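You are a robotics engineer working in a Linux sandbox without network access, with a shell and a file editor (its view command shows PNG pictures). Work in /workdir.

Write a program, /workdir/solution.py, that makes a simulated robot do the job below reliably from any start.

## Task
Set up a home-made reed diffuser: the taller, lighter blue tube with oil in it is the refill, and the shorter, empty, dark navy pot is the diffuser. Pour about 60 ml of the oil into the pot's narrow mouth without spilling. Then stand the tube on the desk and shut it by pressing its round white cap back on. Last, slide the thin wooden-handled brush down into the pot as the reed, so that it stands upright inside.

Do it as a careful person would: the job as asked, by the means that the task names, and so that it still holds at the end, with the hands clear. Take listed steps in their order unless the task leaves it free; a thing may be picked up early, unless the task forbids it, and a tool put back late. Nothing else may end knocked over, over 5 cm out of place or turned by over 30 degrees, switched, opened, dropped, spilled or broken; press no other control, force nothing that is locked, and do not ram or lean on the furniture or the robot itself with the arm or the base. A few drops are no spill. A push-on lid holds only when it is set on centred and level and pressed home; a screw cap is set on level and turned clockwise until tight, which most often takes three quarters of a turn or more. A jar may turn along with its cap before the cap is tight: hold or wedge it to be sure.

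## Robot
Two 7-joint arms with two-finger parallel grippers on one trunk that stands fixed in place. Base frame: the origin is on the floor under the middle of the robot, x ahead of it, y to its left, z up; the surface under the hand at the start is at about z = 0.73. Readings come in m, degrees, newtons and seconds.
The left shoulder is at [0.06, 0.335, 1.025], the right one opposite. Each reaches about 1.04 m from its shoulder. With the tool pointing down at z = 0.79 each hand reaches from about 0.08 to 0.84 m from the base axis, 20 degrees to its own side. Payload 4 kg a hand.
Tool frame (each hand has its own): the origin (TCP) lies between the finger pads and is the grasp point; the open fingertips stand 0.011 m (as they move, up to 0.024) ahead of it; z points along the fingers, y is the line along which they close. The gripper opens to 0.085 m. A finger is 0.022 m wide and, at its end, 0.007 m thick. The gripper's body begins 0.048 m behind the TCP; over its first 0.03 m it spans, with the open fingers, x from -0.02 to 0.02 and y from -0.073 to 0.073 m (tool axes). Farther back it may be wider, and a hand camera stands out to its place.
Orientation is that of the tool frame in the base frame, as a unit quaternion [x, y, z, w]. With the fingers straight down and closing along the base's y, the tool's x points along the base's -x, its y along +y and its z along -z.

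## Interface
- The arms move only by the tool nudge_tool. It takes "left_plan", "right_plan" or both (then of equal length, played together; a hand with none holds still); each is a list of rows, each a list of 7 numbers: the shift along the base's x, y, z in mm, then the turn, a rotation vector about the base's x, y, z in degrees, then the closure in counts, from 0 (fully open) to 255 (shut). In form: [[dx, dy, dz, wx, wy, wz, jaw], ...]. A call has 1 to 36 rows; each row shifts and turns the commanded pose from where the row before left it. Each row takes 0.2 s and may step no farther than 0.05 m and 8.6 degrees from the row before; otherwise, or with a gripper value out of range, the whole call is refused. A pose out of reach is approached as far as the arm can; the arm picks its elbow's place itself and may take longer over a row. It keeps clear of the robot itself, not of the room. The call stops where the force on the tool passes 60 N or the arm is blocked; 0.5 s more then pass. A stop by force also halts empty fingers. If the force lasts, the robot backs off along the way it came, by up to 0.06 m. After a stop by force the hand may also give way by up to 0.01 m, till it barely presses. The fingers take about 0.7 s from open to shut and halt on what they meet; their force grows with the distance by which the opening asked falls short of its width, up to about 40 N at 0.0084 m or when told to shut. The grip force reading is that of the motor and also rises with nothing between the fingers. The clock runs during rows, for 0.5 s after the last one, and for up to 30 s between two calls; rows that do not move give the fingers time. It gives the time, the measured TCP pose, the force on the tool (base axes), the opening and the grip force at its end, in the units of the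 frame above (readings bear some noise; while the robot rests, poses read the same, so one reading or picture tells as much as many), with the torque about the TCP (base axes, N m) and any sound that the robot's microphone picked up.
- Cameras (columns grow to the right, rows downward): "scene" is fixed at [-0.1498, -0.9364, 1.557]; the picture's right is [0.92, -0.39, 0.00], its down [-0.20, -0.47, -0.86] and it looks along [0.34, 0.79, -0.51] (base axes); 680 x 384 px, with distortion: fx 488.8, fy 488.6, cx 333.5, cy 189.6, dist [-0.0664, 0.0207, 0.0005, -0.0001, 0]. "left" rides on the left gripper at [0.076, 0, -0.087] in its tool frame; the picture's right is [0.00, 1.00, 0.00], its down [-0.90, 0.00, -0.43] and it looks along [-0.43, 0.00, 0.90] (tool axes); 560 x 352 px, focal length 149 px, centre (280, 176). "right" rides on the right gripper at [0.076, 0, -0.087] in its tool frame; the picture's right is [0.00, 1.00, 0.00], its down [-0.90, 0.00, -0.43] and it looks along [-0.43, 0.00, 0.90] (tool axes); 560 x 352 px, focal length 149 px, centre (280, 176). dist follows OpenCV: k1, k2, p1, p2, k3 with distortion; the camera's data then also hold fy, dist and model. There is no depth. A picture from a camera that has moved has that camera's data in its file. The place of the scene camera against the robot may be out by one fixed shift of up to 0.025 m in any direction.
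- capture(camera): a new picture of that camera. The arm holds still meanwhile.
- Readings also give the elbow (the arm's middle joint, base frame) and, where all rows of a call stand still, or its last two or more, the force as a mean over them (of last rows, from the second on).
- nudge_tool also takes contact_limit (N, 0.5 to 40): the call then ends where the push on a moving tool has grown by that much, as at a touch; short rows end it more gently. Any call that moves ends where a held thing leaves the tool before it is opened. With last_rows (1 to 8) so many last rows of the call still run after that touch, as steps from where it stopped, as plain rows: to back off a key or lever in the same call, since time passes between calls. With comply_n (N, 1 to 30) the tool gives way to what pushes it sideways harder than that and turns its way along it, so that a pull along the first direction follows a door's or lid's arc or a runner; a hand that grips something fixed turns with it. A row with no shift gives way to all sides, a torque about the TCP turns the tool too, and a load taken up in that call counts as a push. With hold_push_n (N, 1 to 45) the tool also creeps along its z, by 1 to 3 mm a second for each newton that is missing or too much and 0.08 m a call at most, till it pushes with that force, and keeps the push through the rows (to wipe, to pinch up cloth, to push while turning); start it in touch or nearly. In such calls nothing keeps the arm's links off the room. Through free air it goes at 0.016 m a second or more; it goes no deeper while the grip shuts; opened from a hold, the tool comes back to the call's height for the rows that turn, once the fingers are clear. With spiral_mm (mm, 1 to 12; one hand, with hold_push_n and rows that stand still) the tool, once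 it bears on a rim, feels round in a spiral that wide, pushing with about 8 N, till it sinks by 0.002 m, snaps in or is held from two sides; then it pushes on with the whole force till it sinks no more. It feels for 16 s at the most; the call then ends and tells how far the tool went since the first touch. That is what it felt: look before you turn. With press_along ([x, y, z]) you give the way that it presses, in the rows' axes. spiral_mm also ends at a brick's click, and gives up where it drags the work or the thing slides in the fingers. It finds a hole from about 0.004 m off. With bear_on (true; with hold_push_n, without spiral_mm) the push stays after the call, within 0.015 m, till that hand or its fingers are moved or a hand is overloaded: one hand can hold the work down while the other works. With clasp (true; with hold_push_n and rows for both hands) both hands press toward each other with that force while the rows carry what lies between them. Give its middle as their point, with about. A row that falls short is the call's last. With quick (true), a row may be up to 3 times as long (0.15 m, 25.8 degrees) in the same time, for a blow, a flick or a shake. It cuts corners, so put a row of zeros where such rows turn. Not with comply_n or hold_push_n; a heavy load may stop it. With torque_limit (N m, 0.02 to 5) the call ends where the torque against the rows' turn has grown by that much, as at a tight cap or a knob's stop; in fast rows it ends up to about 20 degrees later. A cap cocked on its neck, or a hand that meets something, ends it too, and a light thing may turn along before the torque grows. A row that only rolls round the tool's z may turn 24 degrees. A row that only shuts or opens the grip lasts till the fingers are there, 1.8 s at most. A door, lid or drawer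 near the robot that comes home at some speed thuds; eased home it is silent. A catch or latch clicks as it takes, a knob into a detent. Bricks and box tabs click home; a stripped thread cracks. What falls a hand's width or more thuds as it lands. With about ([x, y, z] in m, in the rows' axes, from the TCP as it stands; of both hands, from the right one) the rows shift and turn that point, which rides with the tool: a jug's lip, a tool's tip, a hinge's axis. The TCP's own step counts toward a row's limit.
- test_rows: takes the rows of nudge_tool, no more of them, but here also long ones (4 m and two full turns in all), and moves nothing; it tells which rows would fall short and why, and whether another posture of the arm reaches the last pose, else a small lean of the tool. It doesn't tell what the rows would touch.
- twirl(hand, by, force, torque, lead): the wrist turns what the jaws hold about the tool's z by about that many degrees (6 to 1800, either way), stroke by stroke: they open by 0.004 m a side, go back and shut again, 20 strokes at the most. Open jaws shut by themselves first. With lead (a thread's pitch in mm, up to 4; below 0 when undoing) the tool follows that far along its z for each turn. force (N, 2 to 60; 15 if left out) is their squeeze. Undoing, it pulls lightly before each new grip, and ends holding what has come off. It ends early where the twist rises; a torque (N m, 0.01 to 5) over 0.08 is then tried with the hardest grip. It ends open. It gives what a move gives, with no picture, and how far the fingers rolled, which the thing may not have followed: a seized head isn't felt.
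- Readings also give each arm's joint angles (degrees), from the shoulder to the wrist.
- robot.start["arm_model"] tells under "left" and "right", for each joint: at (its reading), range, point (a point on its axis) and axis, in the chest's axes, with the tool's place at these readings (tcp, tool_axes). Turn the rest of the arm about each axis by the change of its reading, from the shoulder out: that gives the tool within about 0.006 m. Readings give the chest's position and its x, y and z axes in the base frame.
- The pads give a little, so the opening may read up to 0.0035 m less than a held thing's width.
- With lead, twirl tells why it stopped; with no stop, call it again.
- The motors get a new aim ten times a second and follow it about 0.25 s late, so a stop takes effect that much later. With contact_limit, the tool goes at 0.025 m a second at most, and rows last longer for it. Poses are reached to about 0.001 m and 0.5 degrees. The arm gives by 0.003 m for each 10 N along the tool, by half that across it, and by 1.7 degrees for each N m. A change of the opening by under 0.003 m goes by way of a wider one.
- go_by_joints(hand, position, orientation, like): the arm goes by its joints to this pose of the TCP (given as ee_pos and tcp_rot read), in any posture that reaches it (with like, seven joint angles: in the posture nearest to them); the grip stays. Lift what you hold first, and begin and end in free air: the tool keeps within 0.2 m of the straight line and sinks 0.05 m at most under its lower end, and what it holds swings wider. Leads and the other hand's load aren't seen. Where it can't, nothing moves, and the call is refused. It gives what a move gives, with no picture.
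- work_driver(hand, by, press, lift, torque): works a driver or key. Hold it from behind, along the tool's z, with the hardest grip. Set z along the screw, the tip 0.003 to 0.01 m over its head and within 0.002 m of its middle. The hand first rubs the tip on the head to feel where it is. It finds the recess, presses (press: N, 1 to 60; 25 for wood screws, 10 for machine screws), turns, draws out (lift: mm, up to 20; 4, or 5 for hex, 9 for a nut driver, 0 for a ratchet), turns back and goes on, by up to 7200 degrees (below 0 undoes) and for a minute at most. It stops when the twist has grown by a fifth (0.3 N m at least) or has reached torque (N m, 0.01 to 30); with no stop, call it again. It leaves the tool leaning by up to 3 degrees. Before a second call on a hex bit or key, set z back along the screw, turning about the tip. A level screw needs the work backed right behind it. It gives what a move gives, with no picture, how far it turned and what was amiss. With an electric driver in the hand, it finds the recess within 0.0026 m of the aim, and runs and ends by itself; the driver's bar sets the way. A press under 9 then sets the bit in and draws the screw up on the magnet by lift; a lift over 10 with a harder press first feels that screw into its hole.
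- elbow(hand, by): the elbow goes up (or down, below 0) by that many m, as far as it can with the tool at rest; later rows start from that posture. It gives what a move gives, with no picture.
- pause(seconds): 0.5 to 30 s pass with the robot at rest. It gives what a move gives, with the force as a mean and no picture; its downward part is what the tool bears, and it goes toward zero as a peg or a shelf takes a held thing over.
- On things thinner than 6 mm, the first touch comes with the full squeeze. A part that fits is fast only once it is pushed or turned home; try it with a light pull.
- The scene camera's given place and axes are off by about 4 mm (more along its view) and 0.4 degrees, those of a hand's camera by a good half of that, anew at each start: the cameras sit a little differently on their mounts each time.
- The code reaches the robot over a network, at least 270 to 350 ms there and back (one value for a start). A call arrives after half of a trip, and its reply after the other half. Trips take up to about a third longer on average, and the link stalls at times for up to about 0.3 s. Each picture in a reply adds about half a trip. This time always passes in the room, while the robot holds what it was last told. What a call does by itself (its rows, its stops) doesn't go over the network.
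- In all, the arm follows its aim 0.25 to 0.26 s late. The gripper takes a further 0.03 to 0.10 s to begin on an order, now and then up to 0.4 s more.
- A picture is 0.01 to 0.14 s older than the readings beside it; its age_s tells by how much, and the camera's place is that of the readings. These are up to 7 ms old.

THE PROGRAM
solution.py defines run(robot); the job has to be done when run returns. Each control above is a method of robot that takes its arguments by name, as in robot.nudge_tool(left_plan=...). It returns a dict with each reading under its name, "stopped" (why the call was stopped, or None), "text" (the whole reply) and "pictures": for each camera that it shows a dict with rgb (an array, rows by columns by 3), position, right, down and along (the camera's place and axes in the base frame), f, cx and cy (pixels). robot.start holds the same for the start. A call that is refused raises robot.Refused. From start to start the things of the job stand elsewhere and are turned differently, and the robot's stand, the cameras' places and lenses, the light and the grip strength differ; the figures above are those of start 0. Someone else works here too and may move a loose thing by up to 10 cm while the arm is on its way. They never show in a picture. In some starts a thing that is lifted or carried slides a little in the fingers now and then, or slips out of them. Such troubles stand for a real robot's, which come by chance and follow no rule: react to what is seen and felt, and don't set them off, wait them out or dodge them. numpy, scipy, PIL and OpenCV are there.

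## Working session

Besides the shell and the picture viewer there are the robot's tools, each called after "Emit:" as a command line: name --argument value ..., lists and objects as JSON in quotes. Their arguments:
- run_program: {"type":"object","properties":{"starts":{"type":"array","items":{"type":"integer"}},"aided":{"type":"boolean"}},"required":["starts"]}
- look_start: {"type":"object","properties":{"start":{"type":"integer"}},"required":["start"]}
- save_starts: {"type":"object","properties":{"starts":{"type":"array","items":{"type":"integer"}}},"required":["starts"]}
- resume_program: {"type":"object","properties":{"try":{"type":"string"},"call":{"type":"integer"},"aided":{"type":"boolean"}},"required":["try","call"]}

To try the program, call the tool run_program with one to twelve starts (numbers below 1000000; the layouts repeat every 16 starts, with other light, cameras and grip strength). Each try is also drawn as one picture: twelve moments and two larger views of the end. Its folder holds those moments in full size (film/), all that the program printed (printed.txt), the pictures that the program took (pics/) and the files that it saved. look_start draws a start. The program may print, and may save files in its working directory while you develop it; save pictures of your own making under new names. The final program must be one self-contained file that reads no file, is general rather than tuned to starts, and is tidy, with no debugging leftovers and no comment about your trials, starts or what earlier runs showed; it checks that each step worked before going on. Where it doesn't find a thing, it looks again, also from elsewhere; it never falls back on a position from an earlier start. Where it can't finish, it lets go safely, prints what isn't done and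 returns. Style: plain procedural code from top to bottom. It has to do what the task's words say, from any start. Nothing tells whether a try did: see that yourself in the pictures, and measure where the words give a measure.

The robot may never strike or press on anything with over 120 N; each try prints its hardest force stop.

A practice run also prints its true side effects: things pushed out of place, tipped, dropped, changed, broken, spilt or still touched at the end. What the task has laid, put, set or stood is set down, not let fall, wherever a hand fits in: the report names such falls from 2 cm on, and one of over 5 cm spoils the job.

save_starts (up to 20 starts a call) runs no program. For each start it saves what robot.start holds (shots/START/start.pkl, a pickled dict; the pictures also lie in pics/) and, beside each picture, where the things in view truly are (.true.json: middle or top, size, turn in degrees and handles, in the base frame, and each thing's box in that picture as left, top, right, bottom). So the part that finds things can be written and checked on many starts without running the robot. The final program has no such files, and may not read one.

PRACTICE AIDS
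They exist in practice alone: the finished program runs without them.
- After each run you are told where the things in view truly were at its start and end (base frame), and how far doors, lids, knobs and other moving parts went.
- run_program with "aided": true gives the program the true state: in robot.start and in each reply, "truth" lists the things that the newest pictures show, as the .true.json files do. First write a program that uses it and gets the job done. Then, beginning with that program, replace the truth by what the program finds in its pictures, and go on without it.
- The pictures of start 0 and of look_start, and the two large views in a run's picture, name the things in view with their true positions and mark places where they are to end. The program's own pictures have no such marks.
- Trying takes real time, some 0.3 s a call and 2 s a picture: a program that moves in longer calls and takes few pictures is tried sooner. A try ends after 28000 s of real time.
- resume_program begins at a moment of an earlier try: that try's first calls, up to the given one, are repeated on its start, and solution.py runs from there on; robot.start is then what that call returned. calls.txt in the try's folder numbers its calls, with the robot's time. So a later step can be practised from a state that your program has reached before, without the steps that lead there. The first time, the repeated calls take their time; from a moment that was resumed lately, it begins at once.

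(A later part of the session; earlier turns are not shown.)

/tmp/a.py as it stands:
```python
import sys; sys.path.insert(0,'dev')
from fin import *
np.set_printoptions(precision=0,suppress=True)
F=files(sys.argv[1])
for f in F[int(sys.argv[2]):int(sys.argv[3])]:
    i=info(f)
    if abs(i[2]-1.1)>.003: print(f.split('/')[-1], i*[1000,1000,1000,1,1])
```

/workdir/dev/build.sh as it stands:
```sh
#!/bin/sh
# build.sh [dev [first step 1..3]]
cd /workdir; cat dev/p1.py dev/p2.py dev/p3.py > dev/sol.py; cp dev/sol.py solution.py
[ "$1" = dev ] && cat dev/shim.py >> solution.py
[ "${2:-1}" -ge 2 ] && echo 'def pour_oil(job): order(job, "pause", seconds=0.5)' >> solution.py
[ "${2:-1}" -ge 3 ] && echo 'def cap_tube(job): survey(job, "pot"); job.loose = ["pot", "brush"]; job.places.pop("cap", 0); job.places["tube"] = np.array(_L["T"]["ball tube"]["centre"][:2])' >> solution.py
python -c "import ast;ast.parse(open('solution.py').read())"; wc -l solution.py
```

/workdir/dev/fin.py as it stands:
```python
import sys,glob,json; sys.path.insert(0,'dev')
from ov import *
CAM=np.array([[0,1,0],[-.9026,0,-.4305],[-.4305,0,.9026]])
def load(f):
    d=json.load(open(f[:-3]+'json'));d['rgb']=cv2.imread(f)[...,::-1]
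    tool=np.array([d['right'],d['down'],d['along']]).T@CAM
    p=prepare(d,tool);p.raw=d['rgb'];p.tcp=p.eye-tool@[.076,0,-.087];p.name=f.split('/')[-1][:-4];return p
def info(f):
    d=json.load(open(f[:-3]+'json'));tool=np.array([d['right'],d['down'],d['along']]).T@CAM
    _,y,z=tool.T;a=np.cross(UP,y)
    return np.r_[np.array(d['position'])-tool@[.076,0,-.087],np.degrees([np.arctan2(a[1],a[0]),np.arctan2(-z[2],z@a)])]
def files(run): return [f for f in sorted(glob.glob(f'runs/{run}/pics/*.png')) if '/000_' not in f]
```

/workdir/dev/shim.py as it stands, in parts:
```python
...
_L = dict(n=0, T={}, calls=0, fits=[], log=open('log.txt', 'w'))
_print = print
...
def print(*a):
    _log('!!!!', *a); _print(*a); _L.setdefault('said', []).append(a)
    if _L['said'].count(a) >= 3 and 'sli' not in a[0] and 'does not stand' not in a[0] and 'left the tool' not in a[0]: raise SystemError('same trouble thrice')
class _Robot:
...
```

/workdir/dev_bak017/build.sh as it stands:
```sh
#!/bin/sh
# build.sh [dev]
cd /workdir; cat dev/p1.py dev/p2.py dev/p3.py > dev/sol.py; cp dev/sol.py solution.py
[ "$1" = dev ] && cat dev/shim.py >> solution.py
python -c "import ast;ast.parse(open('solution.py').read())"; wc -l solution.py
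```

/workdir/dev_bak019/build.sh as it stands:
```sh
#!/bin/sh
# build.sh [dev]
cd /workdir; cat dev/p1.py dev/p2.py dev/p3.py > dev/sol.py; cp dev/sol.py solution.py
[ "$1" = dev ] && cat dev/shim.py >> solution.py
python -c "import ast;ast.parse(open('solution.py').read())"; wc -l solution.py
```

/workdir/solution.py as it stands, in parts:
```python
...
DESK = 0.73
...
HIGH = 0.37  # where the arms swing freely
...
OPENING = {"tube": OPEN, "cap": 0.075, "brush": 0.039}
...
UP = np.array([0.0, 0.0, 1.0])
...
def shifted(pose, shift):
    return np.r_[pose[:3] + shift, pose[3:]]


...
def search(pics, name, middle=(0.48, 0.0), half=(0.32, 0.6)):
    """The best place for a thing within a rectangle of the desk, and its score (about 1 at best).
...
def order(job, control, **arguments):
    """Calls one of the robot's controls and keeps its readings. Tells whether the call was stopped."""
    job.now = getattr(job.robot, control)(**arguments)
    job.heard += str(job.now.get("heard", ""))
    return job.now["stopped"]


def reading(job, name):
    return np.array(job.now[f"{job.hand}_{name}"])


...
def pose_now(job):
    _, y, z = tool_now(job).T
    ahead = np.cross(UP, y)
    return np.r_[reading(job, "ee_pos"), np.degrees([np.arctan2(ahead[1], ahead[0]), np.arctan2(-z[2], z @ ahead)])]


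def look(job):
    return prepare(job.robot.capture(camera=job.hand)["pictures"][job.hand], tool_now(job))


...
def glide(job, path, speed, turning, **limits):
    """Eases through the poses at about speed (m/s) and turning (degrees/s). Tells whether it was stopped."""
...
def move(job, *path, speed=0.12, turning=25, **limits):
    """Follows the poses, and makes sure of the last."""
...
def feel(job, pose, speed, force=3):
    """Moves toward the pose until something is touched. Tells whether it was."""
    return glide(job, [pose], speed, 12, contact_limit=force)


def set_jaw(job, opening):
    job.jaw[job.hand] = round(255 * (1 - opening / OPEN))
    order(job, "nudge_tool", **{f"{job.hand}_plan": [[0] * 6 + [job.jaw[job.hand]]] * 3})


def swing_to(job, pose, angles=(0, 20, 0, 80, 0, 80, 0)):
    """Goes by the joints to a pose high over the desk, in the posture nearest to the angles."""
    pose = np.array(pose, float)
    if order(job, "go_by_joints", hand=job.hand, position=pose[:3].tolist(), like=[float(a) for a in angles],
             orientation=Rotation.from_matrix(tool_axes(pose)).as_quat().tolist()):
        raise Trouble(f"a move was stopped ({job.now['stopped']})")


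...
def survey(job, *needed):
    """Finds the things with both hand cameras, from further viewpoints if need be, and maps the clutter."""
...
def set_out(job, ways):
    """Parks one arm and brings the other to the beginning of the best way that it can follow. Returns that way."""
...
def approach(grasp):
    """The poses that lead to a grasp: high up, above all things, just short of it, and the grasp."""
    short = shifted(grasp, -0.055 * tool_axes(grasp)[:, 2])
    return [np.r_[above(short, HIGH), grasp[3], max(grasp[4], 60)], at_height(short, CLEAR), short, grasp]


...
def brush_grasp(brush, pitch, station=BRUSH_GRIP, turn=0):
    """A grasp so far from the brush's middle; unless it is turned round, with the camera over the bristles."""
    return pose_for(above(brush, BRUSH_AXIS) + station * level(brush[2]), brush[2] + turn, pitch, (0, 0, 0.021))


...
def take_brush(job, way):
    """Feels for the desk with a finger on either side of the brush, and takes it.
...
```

Emit:
run_program --starts '[77,78,79,80,81,82,83,84,85,86,87,88]'

```text
start 77: the program ran to its end; ended at 371 s after 144 calls; force stops 0; side effects: none; picture: runs/038_start77/film.png
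truly, at the start (base frame, m): ball tube middle [0.394, 0.042, 0.797], turned -61.0 degrees; brush pot middle [0.41, 0.336, 0.785], turned -92.0 degrees; dusting brush middle [0.4, -0.172, 0.734], turned -180.0 degrees; brush pot top [0.41, 0.336, 0.736], turned -92.0 degrees; ball tube cap middle [0.35, -0.1, 0.741], turned 180.0 degrees; table tennis ball middle [0.585, -0.13, 0.754], turned 179.0 degrees; table tennis ball middle [0.57, -0.065, 0.754], turned -15.0 degrees; table tennis ball middle [0.598, -0.02, 0.754], turned -112.0 degrees; table tennis ball middle [0.64, -0.075, 0.754], turned 82.0 degrees; ball tray middle [0.61, -0.08, 0.746], turned 180.0 degrees; cracked ball middle [0.646, -0.147, 0.751], turned -83.0 degrees; usb stick middle [0.586, -0.275, 0.734], turned -110.0 degrees; table tennis ball middle [0.65, -0.015, 0.754], turned 151.0 degrees; sponge middle [0.545, 0.18, 0.746]; mug middle [0.57, 0.35, 0.777], turned -140.0 degrees
truly, at the end (base frame, m): ball tube middle [0.41, 0.073, 0.797], turned -61.0 degrees; brush pot middle [0.41, 0.336, 0.785], turned -92.0 degrees; dusting brush middle [0.4, 0.319, 0.833], turned 149.0 degrees; brush pot top [0.41, 0.336, 0.736], turned -92.0 degrees; mug middle [0.57, 0.35, 0.777], turned -140.0 degrees; ball tube cap middle [0.41, 0.073, 0.868], turned 180.0 degrees; usb stick middle [0.586, -0.275, 0.734], turned -110.0 degrees; sponge middle [0.545, 0.18, 0.746]; table tennis ball middle [0.585, -0.13, 0.754], turned 179.0 degrees; cracked ball middle [0.646, -0.147, 0.751], turned -83.0 degrees; plastic tub middle [0.817, 0.062, 0.956], turned 180.0 degrees; table tennis ball middle [0.57, -0.065, 0.754], turned -15.0 degrees; table tennis ball middle [0.64, -0.075, 0.754], turned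 82.0 degrees; ball tray middle [0.61, -0.08, 0.746], turned 180.0 degrees; gamepad plug middle [0.673, -0.511, 0.742], turned 13.0 degrees; wooden riser middle [0.817, 0.062, 0.809], turned 180.0 degrees

start 78: the program ran to its end; ended at 418 s after 165 calls; force stops 0; side effects: none; picture: runs/038_start78/film.png
truly, at the start (base frame, m): ball tube middle [0.489, -0.12, 0.797], turned -121.0 degrees; brush pot middle [0.347, 0.058, 0.785], turned -38.0 degrees; dusting brush middle [0.4, -0.222, 0.734], turned -180.0 degrees; brush pot top [0.347, 0.058, 0.736], turned -38.0 degrees; sponge middle [0.545, 0.13, 0.746]; usb stick middle [0.586, -0.325, 0.734], turned -110.0 degrees; table tennis ball middle [0.585, -0.18, 0.754], turned 179.0 degrees; ball tube cap middle [0.35, -0.15, 0.741], turned 180.0 degrees; mug middle [0.57, 0.3, 0.777], turned -140.0 degrees; table tennis ball middle [0.57, -0.115, 0.754], turned -15.0 degrees; cracked ball middle [0.646, -0.197, 0.751], turned -83.0 degrees; plastic tub middle [0.817, 0.012, 0.956], turned 180.0 degrees; table tennis ball middle [0.598, -0.07, 0.754], turned -112.0 degrees; ball tray middle [0.61, -0.13, 0.746], turned 180.0 degrees; table tennis ball middle [0.64, -0.125, 0.754], turned 82.0 degrees; table tennis ball middle [0.65, -0.065, 0.754], turned 151.0 degrees
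truly, at the end (base frame, m): ball tube middle [0.493, -0.083, 0.797], turned -121.0 degrees; brush pot middle [0.347, 0.058, 0.785], turned -38.0 degrees; dusting brush middle [0.329, 0.063, 0.833], turned 75.0 degrees; brush pot top [0.347, 0.058, 0.736], turned -38.0 degrees; ball tube cap middle [0.493, -0.083, 0.868], turned 180.0 degrees; mug middle [0.57, 0.3, 0.777], turned -140.0 degrees; table tennis ball middle [0.585, -0.18, 0.754], turned 179.0 degrees; usb stick middle [0.586, -0.325, 0.734], turned -110.0 degrees; cracked ball middle [0.646, -0.197, 0.751], turned -83.0 degrees; sponge middle [0.545, 0.13, 0.746]; table tennis ball middle [0.57, -0.115, 0.754], turned -15.0 degrees; table tennis ball middle [0.64, -0.125, 0.754], turned 82.0 degrees; ball tray middle [0.61, -0.13, 0.746], turned 180.0 degrees; table tennis ball middle [0.598, -0.07, 0.754], turned -112.0 degrees; plastic tub middle [0.817, 0.012, 0.956], turned 180.0 degrees; table tennis ball middle [0.65, -0.065, 0.754], turned 151.0 degrees

start 79: the program ran to its end; ended at 370 s after 150 calls; force stops 0; side effects: none; picture: runs/038_start79/film.png
truly, at the start (base frame, m): ball tube middle [0.489, -0.079, 0.797], turned -66.0 degrees; brush pot middle [0.45, 0.331, 0.785], turned -115.0 degrees; dusting brush middle [0.4, -0.222, 0.734], turned -180.0 degrees; brush pot top [0.45, 0.331, 0.736], turned -115.0 degrees; mug middle [0.57, 0.3, 0.777], turned -140.0 degrees; ball tube cap middle [0.35, -0.15, 0.741], turned 180.0 degrees; sponge middle [0.545, 0.13, 0.746]
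truly, at the end (base frame, m): ball tube middle [0.49, -0.043, 0.797], turned -66.0 degrees; brush pot middle [0.45, 0.331, 0.785], turned -115.0 degrees; dusting brush middle [0.447, 0.312, 0.834], turned 165.0 degrees; brush pot top [0.45, 0.331, 0.736], turned -115.0 degrees; mug middle [0.57, 0.3, 0.777], turned -140.0 degrees; ball tube cap middle [0.49, -0.043, 0.868], turned -180.0 degrees; table tennis ball middle [0.585, -0.18, 0.754], turned 179.0 degrees; usb stick middle [0.586, -0.325, 0.734], turned -110.0 degrees; cracked ball middle [0.646, -0.197, 0.751], turned -83.0 degrees; sponge middle [0.545, 0.13, 0.746]; table tennis ball middle [0.57, -0.115, 0.754], turned -15.0 degrees; table tennis ball middle [0.64, -0.125, 0.754], turned 82.0 degrees; ball tray middle [0.61, -0.13, 0.746], turned 180.0 degrees; table tennis ball middle [0.598, -0.07, 0.754], turned -112.0 degrees; plastic tub middle [0.817, 0.012, 0.956], turned 180.0 degrees; table tennis ball middle [0.65, -0.065, 0.754], turned 151.0 degrees
truly, parts that move: top pedestal drawer slides from 0 (shut) to 455 (open) mm: 0 at the start, 0 to 0 on the way, 0 at the end

start 80: the program ran to its end; ended at 1027 s after 452 calls; force stops 0; side effects: dusting brush on the floor; picture: runs/038_start80/film.png
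truly, at the start (base frame, m): ball tube middle [0.44, -0.068, 0.797], turned 120.0 degrees; brush pot middle [0.303, 0.355, 0.785], turned -98.0 degrees; dusting brush middle [0.4, -0.222, 0.734], turned -180.0 degrees; brush pot top [0.303, 0.355, 0.736], turned -98.0 degrees; ball tube cap middle [0.35, -0.15, 0.741], turned 180.0 degrees; table tennis ball middle [0.57, -0.115, 0.754], turned -15.0 degrees; table tennis ball middle [0.585, -0.18, 0.754], turned 179.0 degrees; table tennis ball middle [0.598, -0.07, 0.754], turned -112.0 degrees; ball tray middle [0.61, -0.13, 0.746], turned 180.0 degrees; table tennis ball middle [0.64, -0.125, 0.754], turned 82.0 degrees; cracked ball middle [0.646, -0.197, 0.751], turned -83.0 degrees; table tennis ball middle [0.65, -0.065, 0.754], turned 151.0 degrees; usb stick middle [0.586, -0.325, 0.734], turned -110.0 degrees; plastic tub middle [0.817, 0.012, 0.956], turned 180.0 degrees
truly, at the end (base frame, m): ball tube middle [0.479, -0.054, 0.797], turned 121.0 degrees; brush pot middle [0.303, 0.355, 0.785], turned -98.0 degrees; dusting brush middle [0.772, 0.758, 0.004], turned -9.0 degrees; brush pot top [0.303, 0.355, 0.736], turned -98.0 degrees; mug middle [0.57, 0.3, 0.777], turned -140.0 degrees; ball tube cap middle [0.479, -0.054, 0.868], turned 180.0 degrees; table tennis ball middle [0.585, -0.18, 0.754], turned 179.0 degrees; usb stick middle [0.586, -0.325, 0.734], turned -110.0 degrees; cracked ball middle [0.646, -0.197, 0.751], turned -83.0 degrees; sponge middle [0.545, 0.13, 0.746]; table tennis ball middle [0.57, -0.115, 0.754], turned -15.0 degrees; table tennis ball middle [0.64, -0.125, 0.754], turned 82.0 degrees; ball tray middle [0.61, -0.13, 0.746], turned 180.0 degrees; table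 tennis ball middle [0.598, -0.07, 0.754], turned -112.0 degrees; plastic tub middle [0.817, 0.012, 0.956], turned 180.0 degrees; table tennis ball middle [0.65, -0.065, 0.754], turned 151.0 degrees
truly, parts that move: top pedestal drawer slides from 0 (shut) to 455 (open) mm: 0 at the start, 0 to 0 on the way, 0 at the end
While bringing the brush to the pot: a move was stopped in row 24 (right hand): the held thing left the tool; the commanded pose is now the measured one.
While standing the brush in the pot: the brush does not stand in the pot.
While bringing the brush to the pot: the brush could not be found.
While standing the brush in the pot: the brush does not stand in the pot.
While bringing the brush to the pot: the brush could not be found.
While standing the brush in the pot: the brush does not stand in the pot.
While bringing the brush to the pot: the brush could not be found.
While standing the brush in the pot: the brush does not stand in the pot.
While bringing the brush to the pot: the brush could not be found.
While standing the brush in the pot: the brush does not stand in the pot.
While bringing the brush to the pot: the brush could not be found.
While standing the brush in the pot: the brush does not stand in the pot.
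While bringing the brush to the pot: the brush could not be found.
While standing the brush in the pot: the brush does not stand in the pot.
While bringing the brush to the pot: the brush could not be found.
While standing the brush in the pot: the brush does not stand in the pot.
While bringing the brush to the pot: the brush could not be found.
While standing the brush in the pot: the brush does not stand in the pot.
While bringing the brush to the pot: the brush could not be found.
While standing the brush in the pot: the brush does not stand in the pot.
While bringing the brush to the pot: the brush could not be found.
While standing the brush in the pot: the brush does not stand in the pot.
While bringing the brush to the pot: the brush could not be found.
While standing the brush in the pot: the brush does not stand in the pot.
Not done: standing the brush in the pot

start 81: the program ran to its end; ended at 401 s after 159 calls; force stops 0; side effects: none; picture: runs/038_start81/film.png
truly, at the start (base frame, m): ball tube middle [0.483, -0.156, 0.797], turned -108.0 degrees; brush pot middle [0.312, 0.259, 0.785], turned 65.0 degrees; dusting brush middle [0.4, -0.272, 0.734], turned -180.0 degrees; brush pot top [0.312, 0.259, 0.736], turned 65.0 degrees; sponge middle [0.545, 0.08, 0.746]; mug middle [0.57, 0.25, 0.777], turned -140.0 degrees; ball tube cap middle [0.35, -0.2, 0.741], turned 180.0 degrees; table tennis ball middle [0.585, -0.23, 0.754], turned 179.0 degrees; table tennis ball middle [0.57, -0.165, 0.754], turned -15.0 degrees; plastic tub middle [0.817, -0.038, 0.956], turned 180.0 degrees; table tennis ball middle [0.598, -0.12, 0.754], turned -112.0 degrees
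truly, at the end (base frame, m): ball tube middle [0.496, -0.14, 0.797], turned -112.0 degrees; brush pot middle [0.312, 0.259, 0.785], turned 65.0 degrees; dusting brush middle [0.331, 0.253, 0.834], turned -135.0 degrees; brush pot top [0.312, 0.259, 0.736], turned 65.0 degrees; ball tube cap middle [0.496, -0.14, 0.868], turned -180.0 degrees; mug middle [0.57, 0.25, 0.777], turned -140.0 degrees; table tennis ball middle [0.585, -0.23, 0.754], turned 179.0 degrees; cracked ball middle [0.646, -0.247, 0.751], turned -83.0 degrees; table tennis ball middle [0.57, -0.165, 0.754], turned -15.0 degrees; usb stick middle [0.586, -0.375, 0.734], turned -110.0 degrees; table tennis ball middle [0.64, -0.175, 0.754], turned 82.0 degrees; ball tray middle [0.61, -0.18, 0.746], turned 180.0 degrees; table tennis ball middle [0.598, -0.12, 0.754], turned -112.0 degrees; table tennis ball middle [0.65, -0.115, 0.754], turned 151.0 degrees; sponge middle [0.545, 0.08, 0.746]

start 82: the program ran to its end; ended at 349 s after 142 calls; force stops 0; side effects: none; picture: runs/038_start82/film.png
truly, at the start (base frame, m): ball tube middle [0.437, -0.057, 0.797], turned -86.0 degrees; brush pot middle [0.485, 0.196, 0.785], turned -75.0 degrees; dusting brush middle [0.45, -0.222, 0.734], turned -180.0 degrees; brush pot top [0.485, 0.196, 0.736], turned -75.0 degrees; ball tube cap middle [0.4, -0.15, 0.741], turned 180.0 degrees; sponge middle [0.595, 0.13, 0.746]; mug middle [0.62, 0.3, 0.777], turned -140.0 degrees; table tennis ball middle [0.62, -0.115, 0.754], turned -15.0 degrees; table tennis ball middle [0.635, -0.18, 0.754], turned 179.0 degrees
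truly, at the end (base frame, m): ball tube middle [0.438, -0.018, 0.797], turned -86.0 degrees; brush pot middle [0.485, 0.196, 0.785], turned -75.0 degrees; dusting brush middle [0.465, 0.196, 0.833], turned 90.0 degrees; brush pot top [0.485, 0.196, 0.736], turned -75.0 degrees; mug middle [0.62, 0.3, 0.777], turned -140.0 degrees; ball tube cap middle [0.438, -0.018, 0.868], turned -180.0 degrees; usb stick middle [0.636, -0.325, 0.734], turned -110.0 degrees; table tennis ball middle [0.635, -0.18, 0.754], turned 179.0 degrees; cracked ball middle [0.696, -0.197, 0.751], turned -83.0 degrees; sponge middle [0.595, 0.13, 0.746]; table tennis ball middle [0.62, -0.115, 0.754], turned -15.0 degrees; table tennis ball middle [0.69, -0.125, 0.754], turned 82.0 degrees; ball tray middle [0.66, -0.13, 0.746], turned 180.0 degrees; table tennis ball middle [0.648, -0.07, 0.754], turned -112.0 degrees; table tennis ball middle [0.7, -0.065, 0.754], turned 151.0 degrees

start 83: the program ran to its end; ended at 352 s after 144 calls; force stops 0; side effects: none; picture: runs/038_start83/film.png
truly, at the start (base frame, m): ball tube middle [0.485, -0.064, 0.797], turned -47.0 degrees; brush pot middle [0.393, 0.196, 0.785], turned 116.0 degrees; dusting brush middle [0.4, -0.222, 0.734], turned -180.0 degrees; brush pot top [0.393, 0.196, 0.736], turned 116.0 degrees; sponge middle [0.545, 0.13, 0.746]; mug middle [0.57, 0.3, 0.777], turned -140.0 degrees; ball tube cap middle [0.35, -0.15, 0.741], turned 180.0 degrees; plastic tub middle [0.817, 0.012, 0.956], turned -180.0 degrees
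truly, at the end (base frame, m): ball tube middle [0.49, -0.026, 0.797], turned -47.0 degrees; brush pot middle [0.393, 0.196, 0.785], turned 116.0 degrees; dusting brush middle [0.381, 0.181, 0.833], turned 151.0 degrees; brush pot top [0.393, 0.196, 0.736], turned 116.0 degrees; mug middle [0.57, 0.3, 0.777], turned -140.0 degrees; ball tube cap middle [0.49, -0.025, 0.869], turned -180.0 degrees; table tennis ball middle [0.585, -0.18, 0.754], turned 179.0 degrees; usb stick middle [0.586, -0.325, 0.734], turned -110.0 degrees; cracked ball middle [0.646, -0.197, 0.751], turned -83.0 degrees; sponge middle [0.545, 0.13, 0.746]; table tennis ball middle [0.57, -0.115, 0.754], turned -15.0 degrees; table tennis ball middle [0.64, -0.125, 0.754], turned 82.0 degrees; ball tray middle [0.61, -0.13, 0.746], turned -180.0 degrees; table tennis ball middle [0.598, -0.07, 0.754], turned -112.0 degrees; plastic tub middle [0.817, 0.012, 0.956], turned -180.0 degrees; table tennis ball middle [0.65, -0.065, 0.754], turned 151.0 degrees

start 84: the program ran to its end; ended at 659 s after 276 calls; force stops 0; side effects: none; picture: runs/038_start84/film.png
truly, at the start (base frame, m): ball tube middle [0.454, -0.153, 0.797], turned 92.0 degrees; brush pot middle [0.322, 0.301, 0.785], turned 2.0 degrees; dusting brush middle [0.4, -0.272, 0.734], turned -180.0 degrees; brush pot top [0.322, 0.301, 0.736], turned 2.0 degrees; sponge middle [0.545, 0.08, 0.746]; mug middle [0.57, 0.25, 0.777], turned -140.0 degrees; ball tube cap middle [0.35, -0.2, 0.741], turned 180.0 degrees; table tennis ball middle [0.57, -0.165, 0.754], turned -15.0 degrees; table tennis ball middle [0.585, -0.23, 0.754], turned 179.0 degrees; table tennis ball middle [0.598, -0.12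, 0.754], turned -112.0 degrees; plastic tub middle [0.817, -0.038, 0.956], turned 180.0 degrees; table tennis ball middle [0.64, -0.175, 0.754], turned 82.0 degrees; ball tray middle [0.61, -0.18, 0.746], turned 180.0 degrees
truly, at the end (base frame, m): ball tube middle [0.489, -0.15, 0.797], turned 97.0 degrees; brush pot middle [0.322, 0.301, 0.785], turned 2.0 degrees; dusting brush middle [0.331, 0.284, 0.833], turned -168.0 degrees; brush pot top [0.322, 0.301, 0.736], turned 2.0 degrees; ball tube cap middle [0.489, -0.15, 0.868], turned 180.0 degrees; mug middle [0.57, 0.25, 0.777], turned -140.0 degrees; table tennis ball middle [0.585, -0.23, 0.754], turned 179.0 degrees; cracked ball middle [0.646, -0.247, 0.751], turned -83.0 degrees; table tennis ball middle [0.57, -0.165, 0.754], turned -15.0 degrees; usb stick middle [0.586, -0.375, 0.734], turned -110.0 degrees; table tennis ball middle [0.64, -0.175, 0.754], turned 82.0 degrees; ball tray middle [0.61, -0.18, 0.746], turned 180.0 degrees; table tennis ball middle [0.598, -0.12, 0.754], turned -112.0 degrees; table tennis ball middle [0.65, -0.115, 0.754], turned 151.0 degrees; sponge middle [0.545, 0.08, 0.746]
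While pouring the oil and standing the tube on the desk: the tube has slipped in the fingers.
While pouring the oil and standing the tube on the desk: the tube has slipped in the fingers.
While bringing the brush to the pot: the brush droops in the fingers.
While standing the brush in the pot: the brush does not stand in the pot.

start 85: the program ran to its end; ended at 561 s after 227 calls; force stops 0; side effects: none; picture: runs/038_start85/film.png
truly, at the start (base frame, m): ball tube middle [0.417, -0.045, 0.797], turned -155.0 degrees; brush pot middle [0.52, 0.017, 0.785], turned 85.0 degrees; dusting brush middle [0.4, -0.222, 0.734], turned -180.0 degrees; brush pot top [0.52, 0.017, 0.736], turned 85.0 degrees; sponge middle [0.545, 0.13, 0.746]; table tennis ball middle [0.585, -0.18, 0.754], turned 179.0 degrees; usb stick middle [0.586, -0.325, 0.734], turned -110.0 degrees; table tennis ball middle [0.598, -0.07, 0.754], turned -112.0 degrees; table tennis ball middle [0.57, -0.115, 0.754], turned -15.0 degrees; ball tube cap middle [0.35, -0.15, 0.741], turned 180.0 degrees; cracked ball middle [0.646, -0.197, 0.751], turned -83.0 degrees; plastic tub middle [0.817, 0.012, 0.956], turned 180.0 degrees; mug middle [0.57, 0.3, 0.777], turned -140.0 degrees; table tennis ball middle [0.65, -0.065, 0.754], turned 151.0 degrees; table tennis ball middle [0.64, -0.125, 0.754], turned 82.0 degrees; ball tray middle [0.61, -0.13, 0.746], turned 180.0 degrees
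truly, at the end (base frame, m): ball tube middle [0.414, -0.01, 0.797], turned -156.0 degrees; brush pot middle [0.52, 0.017, 0.785], turned 85.0 degrees; dusting brush middle [0.523, -0.002, 0.834], turned -171.0 degrees; brush pot top [0.52, 0.017, 0.736], turned 85.0 degrees; mug middle [0.57, 0.3, 0.777], turned -140.0 degrees; table tennis ball middle [0.585, -0.18, 0.754], turned 179.0 degrees; usb stick middle [0.586, -0.325, 0.734], turned -110.0 degrees; cracked ball middle [0.646, -0.197, 0.751], turned -83.0 degrees; ball tube cap middle [0.414, -0.01, 0.868], turned -180.0 degrees; sponge middle [0.545, 0.13, 0.746]; table tennis ball middle [0.57, -0.115, 0.754], turned -15.0 degrees; table tennis ball middle [0.64, -0.125, 0.754], turned 82.0 degrees; ball tray middle [0.61, -0.13, 0.746], turned 180.0 degrees; table tennis ball middle [0.598, -0.07, 0.754], turned -112.0 degrees; table tennis ball middle [0.65, -0.065, 0.754], turned 151.0 degrees
While capping the tube: the cap has slipped in the fingers.
While bringing the brush to the pot: the brush droops in the fingers.
While standing the brush in the pot: the brush does not stand in the pot.

start 86: the program ran to its end; ended at 348 s after 136 calls; force stops 0; side effects: none; picture: runs/038_start86/film.png
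truly, at the start (base frame, m): ball tube middle [0.376, -0.015, 0.797], turned 63.0 degrees; brush pot middle [0.279, 0.028, 0.785], turned 151.0 degrees; dusting brush middle [0.4, -0.222, 0.734], turned -180.0 degrees; brush pot top [0.279, 0.028, 0.736], turned 151.0 degrees; sponge middle [0.545, 0.13, 0.746]; ball tube cap middle [0.35, -0.15, 0.741], turned 180.0 degrees; plastic tub middle [0.817, 0.012, 0.956], turned -180.0 degrees; mug middle [0.57, 0.3, 0.777], turned -140.0 degrees; table tennis ball middle [0.585, -0.18, 0.754], turned 179.0 degrees; table tennis ball middle [0.57, -0.115, 0.754], turned -15.0 degrees; table tennis ball middle [0.598, -0.07, 0.754], turned -112.0 degrees; usb stick middle [0.586, -0.325, 0.734], turned -110.0 degrees
truly, at the end (base frame, m): ball tube middle [0.39, 0.019, 0.797], turned 63.0 degrees; brush pot middle [0.279, 0.028, 0.785], turned 151.0 degrees; dusting brush middle [0.261, 0.035, 0.833], turned 61.0 degrees; brush pot top [0.279, 0.028, 0.736], turned 151.0 degrees; mug middle [0.57, 0.3, 0.777], turned -140.0 degrees; table tennis ball middle [0.585, -0.18, 0.754], turned 179.0 degrees; usb stick middle [0.586, -0.325, 0.734], turned -110.0 degrees; cracked ball middle [0.646, -0.197, 0.751], turned -83.0 degrees; ball tube cap middle [0.39, 0.019, 0.869], turned -179.0 degrees; sponge middle [0.545, 0.13, 0.746]; table tennis ball middle [0.57, -0.115, 0.754], turned -15.0 degrees; table tennis ball middle [0.64, -0.125, 0.754], turned 82.0 degrees; ball tray middle [0.61, -0.13, 0.746], turned -180.0 degrees; table tennis ball middle [0.598, -0.07, 0.754], turned -112.0 degrees; plastic tub middle [0.817, 0.012, 0.956], turned -180.0 degrees; table tennis ball middle [0.65, -0.065, 0.754],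 turned 151.0 degrees
truly, parts that move: top pedestal drawer slides from 0 (shut) to 455 (open) mm: 0 at the start, 0 to 0 on the way, 0 at the end

start 87: the program ran to its end; ended at 333 s after 138 calls; force stops 0; side effects: none; picture: runs/038_start87/film.png
truly, at the start (base frame, m): ball tube middle [0.447, -0.066, 0.797], turned -112.0 degrees; brush pot middle [0.481, 0.093, 0.785], turned -67.0 degrees; dusting brush middle [0.45, -0.222, 0.734], turned -180.0 degrees; brush pot top [0.481, 0.093, 0.736], turned -67.0 degrees; sponge middle [0.595, 0.13, 0.746]; ball tube cap middle [0.4, -0.15, 0.741], turned 180.0 degrees; mug middle [0.62, 0.3, 0.777], turned -140.0 degrees
truly, at the end (base frame, m): ball tube middle [0.454, -0.034, 0.797], turned -112.0 degrees; brush pot middle [0.481, 0.093, 0.785], turned -67.0 degrees; dusting brush middle [0.493, 0.085, 0.828], turned 77.0 degrees; brush pot top [0.481, 0.093, 0.736], turned -67.0 degrees; mug middle [0.62, 0.3, 0.777], turned -140.0 degrees; ball tube cap middle [0.454, -0.034, 0.868], turned 180.0 degrees; usb stick middle [0.636, -0.325, 0.734], turned -110.0 degrees; table tennis ball middle [0.635, -0.18, 0.754], turned 179.0 degrees; cracked ball middle [0.696, -0.197, 0.751], turned -83.0 degrees; sponge middle [0.595, 0.13, 0.746]; table tennis ball middle [0.62, -0.115, 0.754], turned -15.0 degrees; table tennis ball middle [0.69, -0.125, 0.754], turned 82.0 degrees; ball tray middle [0.66, -0.13, 0.746], turned 180.0 degrees; table tennis ball middle [0.648, -0.07, 0.754], turned -112.0 degrees; table tennis ball middle [0.7, -0.065, 0.754], turned 151.0 degrees
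While bringing the brush to the pot: the brush has missed the pot.

start 88: the program ran to its end; ended at 355 s after 138 calls; force stops 0; side effects: none; picture: runs/038_start88/film.png
truly, at the start (base frame, m): ball tube middle [0.457, -0.074, 0.797], turned 124.0 degrees; brush pot middle [0.409, 0.01, 0.785], turned 139.0 degrees; dusting brush middle [0.4, -0.222, 0.734], turned -180.0 degrees; brush pot top [0.409, 0.01, 0.736], turned 139.0 degrees; plastic tub middle [0.817, 0.012, 0.956], turned 180.0 degrees; sponge middle [0.545, 0.13, 0.746]; wooden riser middle [0.817, 0.012, 0.809], turned 180.0 degrees; table tennis ball middle [0.598, -0.07, 0.754], turned -112.0 degrees; table tennis ball middle [0.65, -0.065, 0.754], turned 151.0 degrees; usb stick middle [0.586, -0.325, 0.734], turned -110.0 degrees; table tennis ball middle [0.57, -0.115, 0.754], turned -15.0 degrees; table tennis ball middle [0.585, -0.18, 0.754], turned 179.0 degrees; ball tube cap middle [0.35, -0.15, 0.741], turned 180.0 degrees; table tennis ball middle [0.64, -0.125, 0.754], turned 82.0 degrees; mug middle [0.57, 0.3, 0.777], turned -140.0 degrees; cracked ball middle [0.646, -0.197, 0.751], turned -83.0 degrees
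truly, at the end (base frame, m): ball tube middle [0.492, -0.061, 0.797], turned 124.0 degrees; brush pot middle [0.409, 0.01, 0.785], turned 139.0 degrees; dusting brush middle [0.394, -0.003, 0.834], turned 137.0 degrees; brush pot top [0.409, 0.01, 0.736], turned 139.0 degrees; mug middle [0.57, 0.3, 0.777], turned -140.0 degrees; ball tube cap middle [0.492, -0.061, 0.868], turned -180.0 degrees; table tennis ball middle [0.585, -0.18, 0.754], turned 179.0 degrees; usb stick middle [0.586, -0.325, 0.734], turned -110.0 degrees; cracked ball middle [0.646, -0.197, 0.751], turned -83.0 degrees; sponge middle [0.545, 0.13, 0.746]; table tennis ball middle [0.57, -0.115, 0.754], turned -15.0 degrees; table tennis ball middle [0.64, -0.125, 0.754], turned 82.0 degrees; ball tray middle [0.61, -0.13, 0.746], turned 180.0 degrees; table tennis ball middle [0.598, -0.07, 0.754], turned -112.0 degrees; table tennis ball middle [0.65, -0.065, 0.754], turned 151.0 degrees
```

```bash
cd /workdir; python /tmp/a.py 038_start80 30 50; python /tmp/a.py 038_start87 30 50; sed -n 122,134p runs/038_start80/calls.txt | tr '\n' ';'; python - <<'E'
import sys,glob,re; sys.path.insert(0,'dev')
from ov import *
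for run in sorted(glob.glob('runs/034_*')):
    out=[]
    for f in sorted(glob.glob(f'{run}/s*.pkl'),key=lambda f:int(f.split('/s')[-1][:-4])):
        r=pickle.load(open(f,'rb'));T={t['name']:t for t in r['truth']};n=r['now']
        if .78<n['right_ee_pos'][2]<.79 and n['right_grip_width']<.03 and 'dusting brush' in T: out.append('w%.1f F%.0f z%.0f'%(n['right_grip_width']*1000,n['right_grip_force'],T['dusting brush']['centre'][2]*1000))
    print(run,' | '.join(out))
E
```

```text
109_left.png [ 355. -149.  925.    0.   90.]
114_left.png [ 351. -148.  783.    0.   90.]
117_left.png [403. -53. 926.   0.  90.]
120_left.png [481. -51. 901.   0.  90.]
151_right.png [ 480. -186.  926.   96.   85.]
153_right.png [ 474. -183.  811.   96.   85.]
160_right.png [ 475. -181.  785.   97.   85.]
163_right.png [251. 314. 923.  45.  90.]
131_right.png [ 450. -190.  925.   90.   85.]
134_right.png [ 452. -187.  810.   90.   85.]
140_right.png [ 451. -181.  785.   90.   85.]
144_right.png [410. 107. 924. -15.  90.]
146_right.png [ 458.   95. 1051.  -15.   -5.]
149_right.png [457.  96. 995. -15.  -5.]
153_right.png [446.  99. 876. -15.  -8.]
122 335.2 s nudge_tool;123 339.0 s nudge_tool;124 340.5 s nudge_tool;125 342.4 s nudge_tool;126 344.3 s nudge_tool;127 344.8 s capture;128 347.2 s nudge_tool;129 353.3 s nudge_tool;130 353.7 s capture;131 360.1 s nudge_tool;132 362.0 s nudge_tool;133 365.8 s nudge_tool;134 367.7 s nudge_tool;runs/034_start66 w13.0 F8 z764 | w12.2 F7 z764 | w12.3 F8 z763 | w8.1 F0 z734 | w10.8 F12 z764
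runs/034_start67 w9.0 F0 z734 | w11.8 F6 z754 | w9.4 F0 z734 | w11.8 F6 z764 | w11.9 F12 z764 | w9.5 F6 z764 | w18.0 F26 z764
runs/034_start72 w12.0 F10 z763 | w11.4 F8 z750 | w12.1 F10 z765 | w6.4 F0 z738 | w7.2 F0 z738 | w6.3 F0 z738 | w7.3 F0 z738
runs/034_start74 w11.5 F10 z750 | w12.0 F17 z763 | w12.0 F15 z765 | w11.5 F21 z763 | w12.0 F24 z765 | w9.7 F23 z763 | w6.6 F0 z734
```

View /workdir/runs/038_start80/film.png

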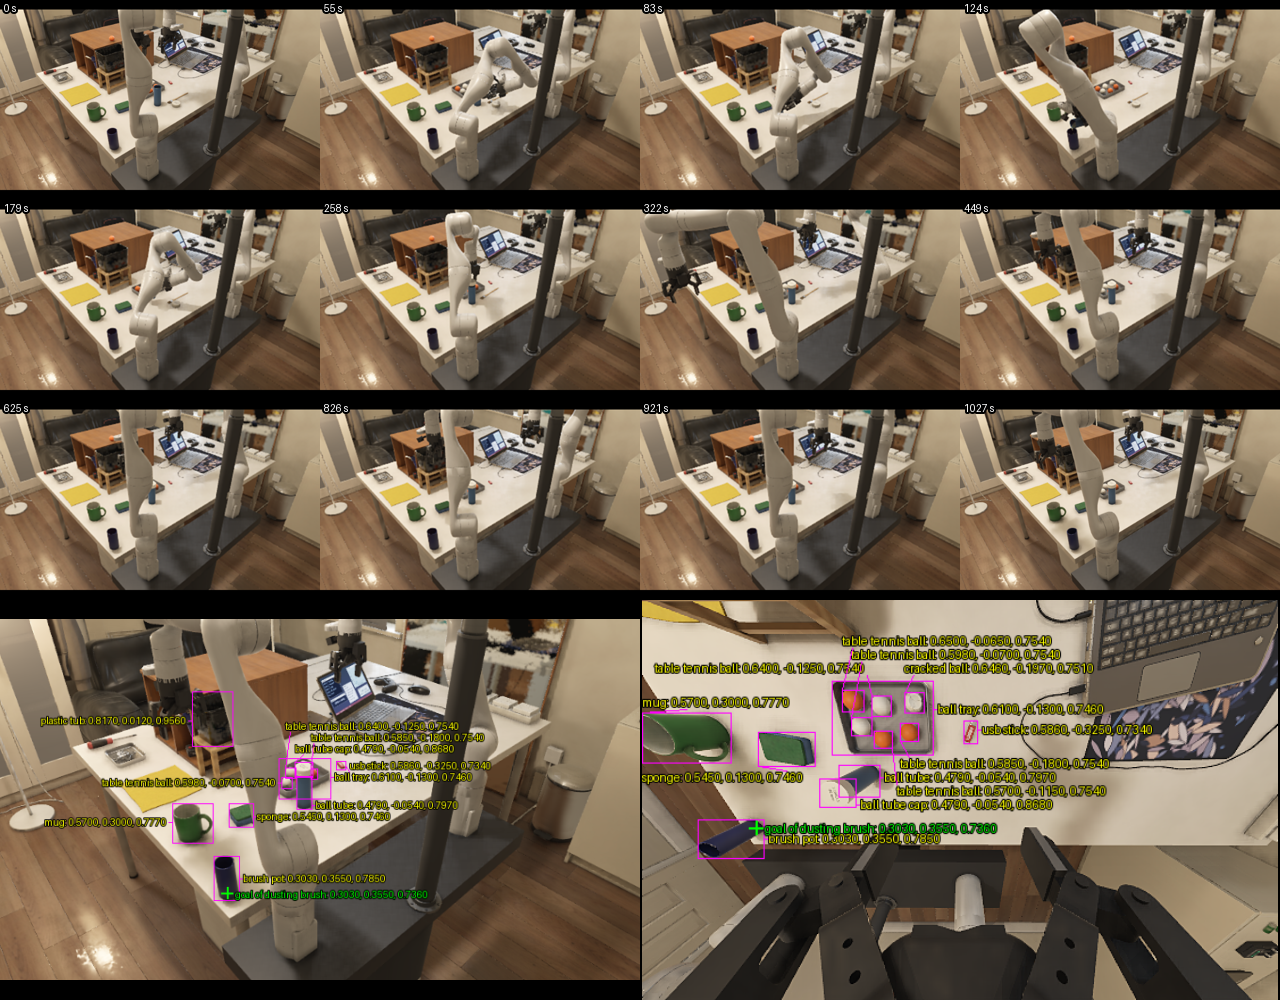

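```bash
cd /workdir; dev/build.sh dev && cat >> solution.py <<'E'
def run(robot):
    robot = _Robot(robot)
    job = SimpleNamespace(robot=robot, now=robot.start, arms=robot.start["arm_model"], hand="right", heard="", jaw={"left": 0, "right": 0}, places={}, load=None, loose=["tube", "pot", "cap", "brush"])
    order(job, "pause", seconds=0.5)
    survey(job, "brush", "tube")
    job.hand = "left"; swing_to(job, (0.4, 0.58, DESK + HIGH, 0, 90)); job.hand = "right"
    first = True
    for station in (0.064, 0.052, 0.085, 0.04):
        grip = (90, station, 0)
        way = SimpleNamespace(path=approach(brush_grasp(job.places["brush"], *grip)), grip=grip, cost=0)
        if first: set_out(job, [way]); first = False
        try:
            take_brush(job, way); g = pose_now(job); out = []
            for rise in (0, 0.0015, 0.003, 0.0045, 0.006):
                set_jaw(job, 0.03); move(job, shifted(g, rise * UP), speed=0.01); z = pose_now(job)[2]; set_jaw(job, 0); w = reading(job, "grip_width")
                glide(job, [shifted(g, 0.016 * UP)], 0.02, 12); order(job, "pause", seconds=4); look(job)
                out.append('z %.1f w %.1f>%.1f up %.0f' % (z * 1000, w * 1000, reading(job, "grip_width")*1000, 1000 * _L['T'].get('dusting brush', {}).get('centre', [0] * 3)[2]))
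                if reading(job, "grip_width") < .012: break
                feel(job, shifted(g, rise * UP), 0.008, 3)
            _print(station, ' | '.join(out))
        except Trouble as t: _print(grip, t)
        job.load = None; set_jaw(job, OPENING["brush"]); move(job, *approach(pose_now(job))[2:0:-1])
        job.places["brush"] = search([look(job)], "brush", job.places["brush"], (0.12, 0.12))[0]
E
python - <<'E'
import json,glob
for s in range(16):
    T={}
    for f in glob.glob(f'shots/{s}/**/*.true.json',recursive=True):
        d=json.load(open(f)); d=d if isinstance(d,list) else d.get('things',d)
        for t in d:
            if 'centre' in t: T[t['name']]=t['centre']
    print(s,[ [round(v*1000) for v in T.get(n,[0,0])[:2]] for n in ('ball tube','brush pot','dusting brush')],end='; ')
E
```

```text
1295 solution.py
0 [[440, -68], [303, 355], [400, -222]]; 1 [[483, -156], [312, 259], [400, -272]]; 2 [[437, -57], [485, 196], [450, -222]]; 3 [[485, -64], [393, 196], [400, -222]]; 4 [[454, -153], [322, 301], [400, -272]]; 5 [[417, -45], [520, 17], [400, -222]]; 6 [[376, -15], [279, 28], [400, -222]]; 7 [[447, -66], [481, 93], [450, -222]]; 8 [[457, -74], [409, 10], [400, -222]]; 9 [[456, -59], [567, -33], [450, -272]]; 10 [[398, -71], [340, 163], [400, -222]]; 11 [[505, -55], [396, -64], [450, -272]]; 12 [[495, -145], [364, -116], [400, -272]]; 13 [[394, 42], [410, 336], [400, -172]]; 14 [[489, -120], [347, 58], [400, -222]]; 15 [[489, -79], [450, 331], [400, -222]]; 
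```

Emit:
run_program --starts '[77,86]' --aided true

```text
start 77: the program ran to its end; ended at 165 s after 72 calls; force stops 0; side effects: none; picture: runs/039_start77/film.png
truly, at the start (base frame, m): ball tube middle [0.394, 0.042, 0.797], turned -61.0 degrees; brush pot middle [0.41, 0.336, 0.785], turned -92.0 degrees; dusting brush middle [0.4, -0.172, 0.734], turned -180.0 degrees; brush pot top [0.41, 0.336, 0.736], turned -92.0 degrees; ball tube cap middle [0.35, -0.1, 0.741], turned 180.0 degrees; table tennis ball middle [0.585, -0.13, 0.754], turned 179.0 degrees; table tennis ball middle [0.57, -0.065, 0.754], turned -15.0 degrees; table tennis ball middle [0.598, -0.02, 0.754], turned -112.0 degrees; table tennis ball middle [0.64, -0.075, 0.754], turned 82.0 degrees; ball tray middle [0.61, -0.08, 0.746], turned 180.0 degrees; cracked ball middle [0.646, -0.147, 0.751], turned -83.0 degrees; usb stick middle [0.586, -0.275, 0.734], turned -110.0 degrees; table tennis ball middle [0.65, -0.015, 0.754], turned 151.0 degrees; sponge middle [0.545, 0.18, 0.746]; mug middle [0.57, 0.35, 0.777], turned -140.0 degrees
truly, at the end (base frame, m): ball tube middle [0.394, 0.042, 0.797], turned -61.0 degrees; brush pot middle [0.41, 0.336, 0.785], turned -92.0 degrees; dusting brush middle [0.403, -0.171, 0.734], turned -180.0 degrees; brush pot top [0.41, 0.336, 0.736], turned -92.0 degrees; ball tube cap middle [0.35, -0.1, 0.741], turned 180.0 degrees; table tennis ball middle [0.57, -0.065, 0.754], turned -15.0 degrees; table tennis ball middle [0.585, -0.13, 0.754], turned 179.0 degrees; table tennis ball middle [0.598, -0.02, 0.754], turned -112.0 degrees; ball tray middle [0.61, -0.08, 0.746], turned 180.0 degrees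; table tennis ball middle [0.64, -0.075, 0.754], turned 82.0 degrees; cracked ball middle [0.646, -0.147, 0.751], turned -83.0 degrees; usb stick middle [0.586, -0.275, 0.734], turned -110.0 degrees; table tennis ball middle [0.65, -0.015, 0.754], turned 151.0 degrees; sponge middle [0.545, 0.18, 0.746]; mug middle [0.57, 0.35, 0.777], turned -140.0 degrees
(90, 0.064, 0) a move was stopped in row 9 (right hand): the force on the tool changed by as much as was asked; the commanded pose now lies on the row's line, as far along as the tool got
(90, 0.052, 0) a move was stopped in row 9 (right hand): the force on the tool changed by as much as was asked; the commanded pose now lies on the row's line, as far along as the tool got
(90, 0.085, 0) a move was stopped in row 9 (right hand): the force on the tool changed by as much as was asked; the commanded pose now lies on the row's line, as far along as the tool got
0.04 z 754.4 w 16.7>16.7 up 750 | z 755.4 w 16.6>16.6 up 750 | z 757.8 w 0.0>0.0 up 734

start 86: the program ran to its end; ended at 171 s after 79 calls; force stops 0; side effects: none; picture: runs/039_start86/film.png
truly, at the start (base frame, m): ball tube middle [0.376, -0.015, 0.797], turned 63.0 degrees; brush pot middle [0.279, 0.028, 0.785], turned 151.0 degrees; dusting brush middle [0.4, -0.222, 0.734], turned -180.0 degrees; brush pot top [0.279, 0.028, 0.736], turned 151.0 degrees; sponge middle [0.545, 0.13, 0.746]; ball tube cap middle [0.35, -0.15, 0.741], turned 180.0 degrees; plastic tub middle [0.817, 0.012, 0.956], turned -180.0 degrees; mug middle [0.57, 0.3, 0.777], turned -140.0 degrees; table tennis ball middle [0.585, -0.18, 0.754], turned 179.0 degrees; table tennis ball middle [0.57, -0.115, 0.754], turned -15.0 degrees; table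 tennis ball middle [0.598, -0.07, 0.754], turned -112.0 degrees; usb stick middle [0.586, -0.325, 0.734], turned -110.0 degrees
truly, at the end (base frame, m): ball tube middle [0.376, -0.015, 0.797], turned 63.0 degrees; brush pot middle [0.279, 0.028, 0.785], turned 151.0 degrees; dusting brush middle [0.403, -0.222, 0.734], turned 179.0 degrees; brush pot top [0.279, 0.028, 0.736], turned 151.0 degrees; ball tube cap middle [0.349, -0.15, 0.741], turned 180.0 degrees; table tennis ball middle [0.57, -0.115, 0.754], turned -15.0 degrees; table tennis ball middle [0.585, -0.18, 0.754], turned 179.0 degrees; table tennis ball middle [0.598, -0.07, 0.754], turned -112.0 degrees; ball tray middle [0.61, -0.13, 0.746], turned -180.0 degrees; table tennis ball middle [0.64, -0.125, 0.754], turned 82.0 degrees; usb stick middle [0.586, -0.325, 0.734], turned -110.0 degrees; cracked ball middle [0.646, -0.197, 0.751], turned -83.0 degrees; table tennis ball middle [0.65, -0.065, 0.754], turned 151.0 degrees; sponge middle [0.545, 0.13, 0.746]
truly, parts that move: top pedestal drawer slides from 0 (shut) to 455 (open) mm: 0 at the start, 0 to 0 on the way, 0 at the end
(90, 0.064, 0) a move was stopped in row 9 (right hand): the force on the tool changed by as much as was asked; the commanded pose now lies on the row's line, as far along as the tool got
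(90, 0.052, 0) a move was stopped in row 8 (right hand): the force on the tool changed by as much as was asked; the commanded pose now lies on the row's line, as far along as the tool got
(90, 0.085, 0) a move was stopped in row 9 (right hand): the force on the tool changed by as much as was asked; the commanded pose now lies on the row's line, as far along as the tool got
0.04 z 754.3 w 16.9>16.9 up 750 | z 755.7 w 16.9>16.9 up 748 | z 757.1 w 16.5>16.5 up 747 | z 758.6 w 0.1>0.1 up 734
```

```bash
cd /workdir && python - <<'E'
s=open('solution.py').read()
s=s.replace("for station in (0.064, 0.052, 0.085, 0.04):","for station in (0.039, 0.064, 0.052, 0.085):")
s=s.replace("""            for rise in (0, 0.0015, 0.003, 0.0045, 0.006):""","""            if station == 0.039:
                d = np.array([0.04, -0.06, 0]); move(job, shifted(g, 0.01 * UP), shifted(g, d + 0.01 * UP), speed=0.04); feel(job, shifted(g, d), 0.008); job.places["brush"] += d
            for rise in (0, 0.0015, 0.003, 0.0045, 0.006, 0.0075) * (station != 0.039):""")
open('solution.py','w').write(s)
E
```

```text
(no output)
```

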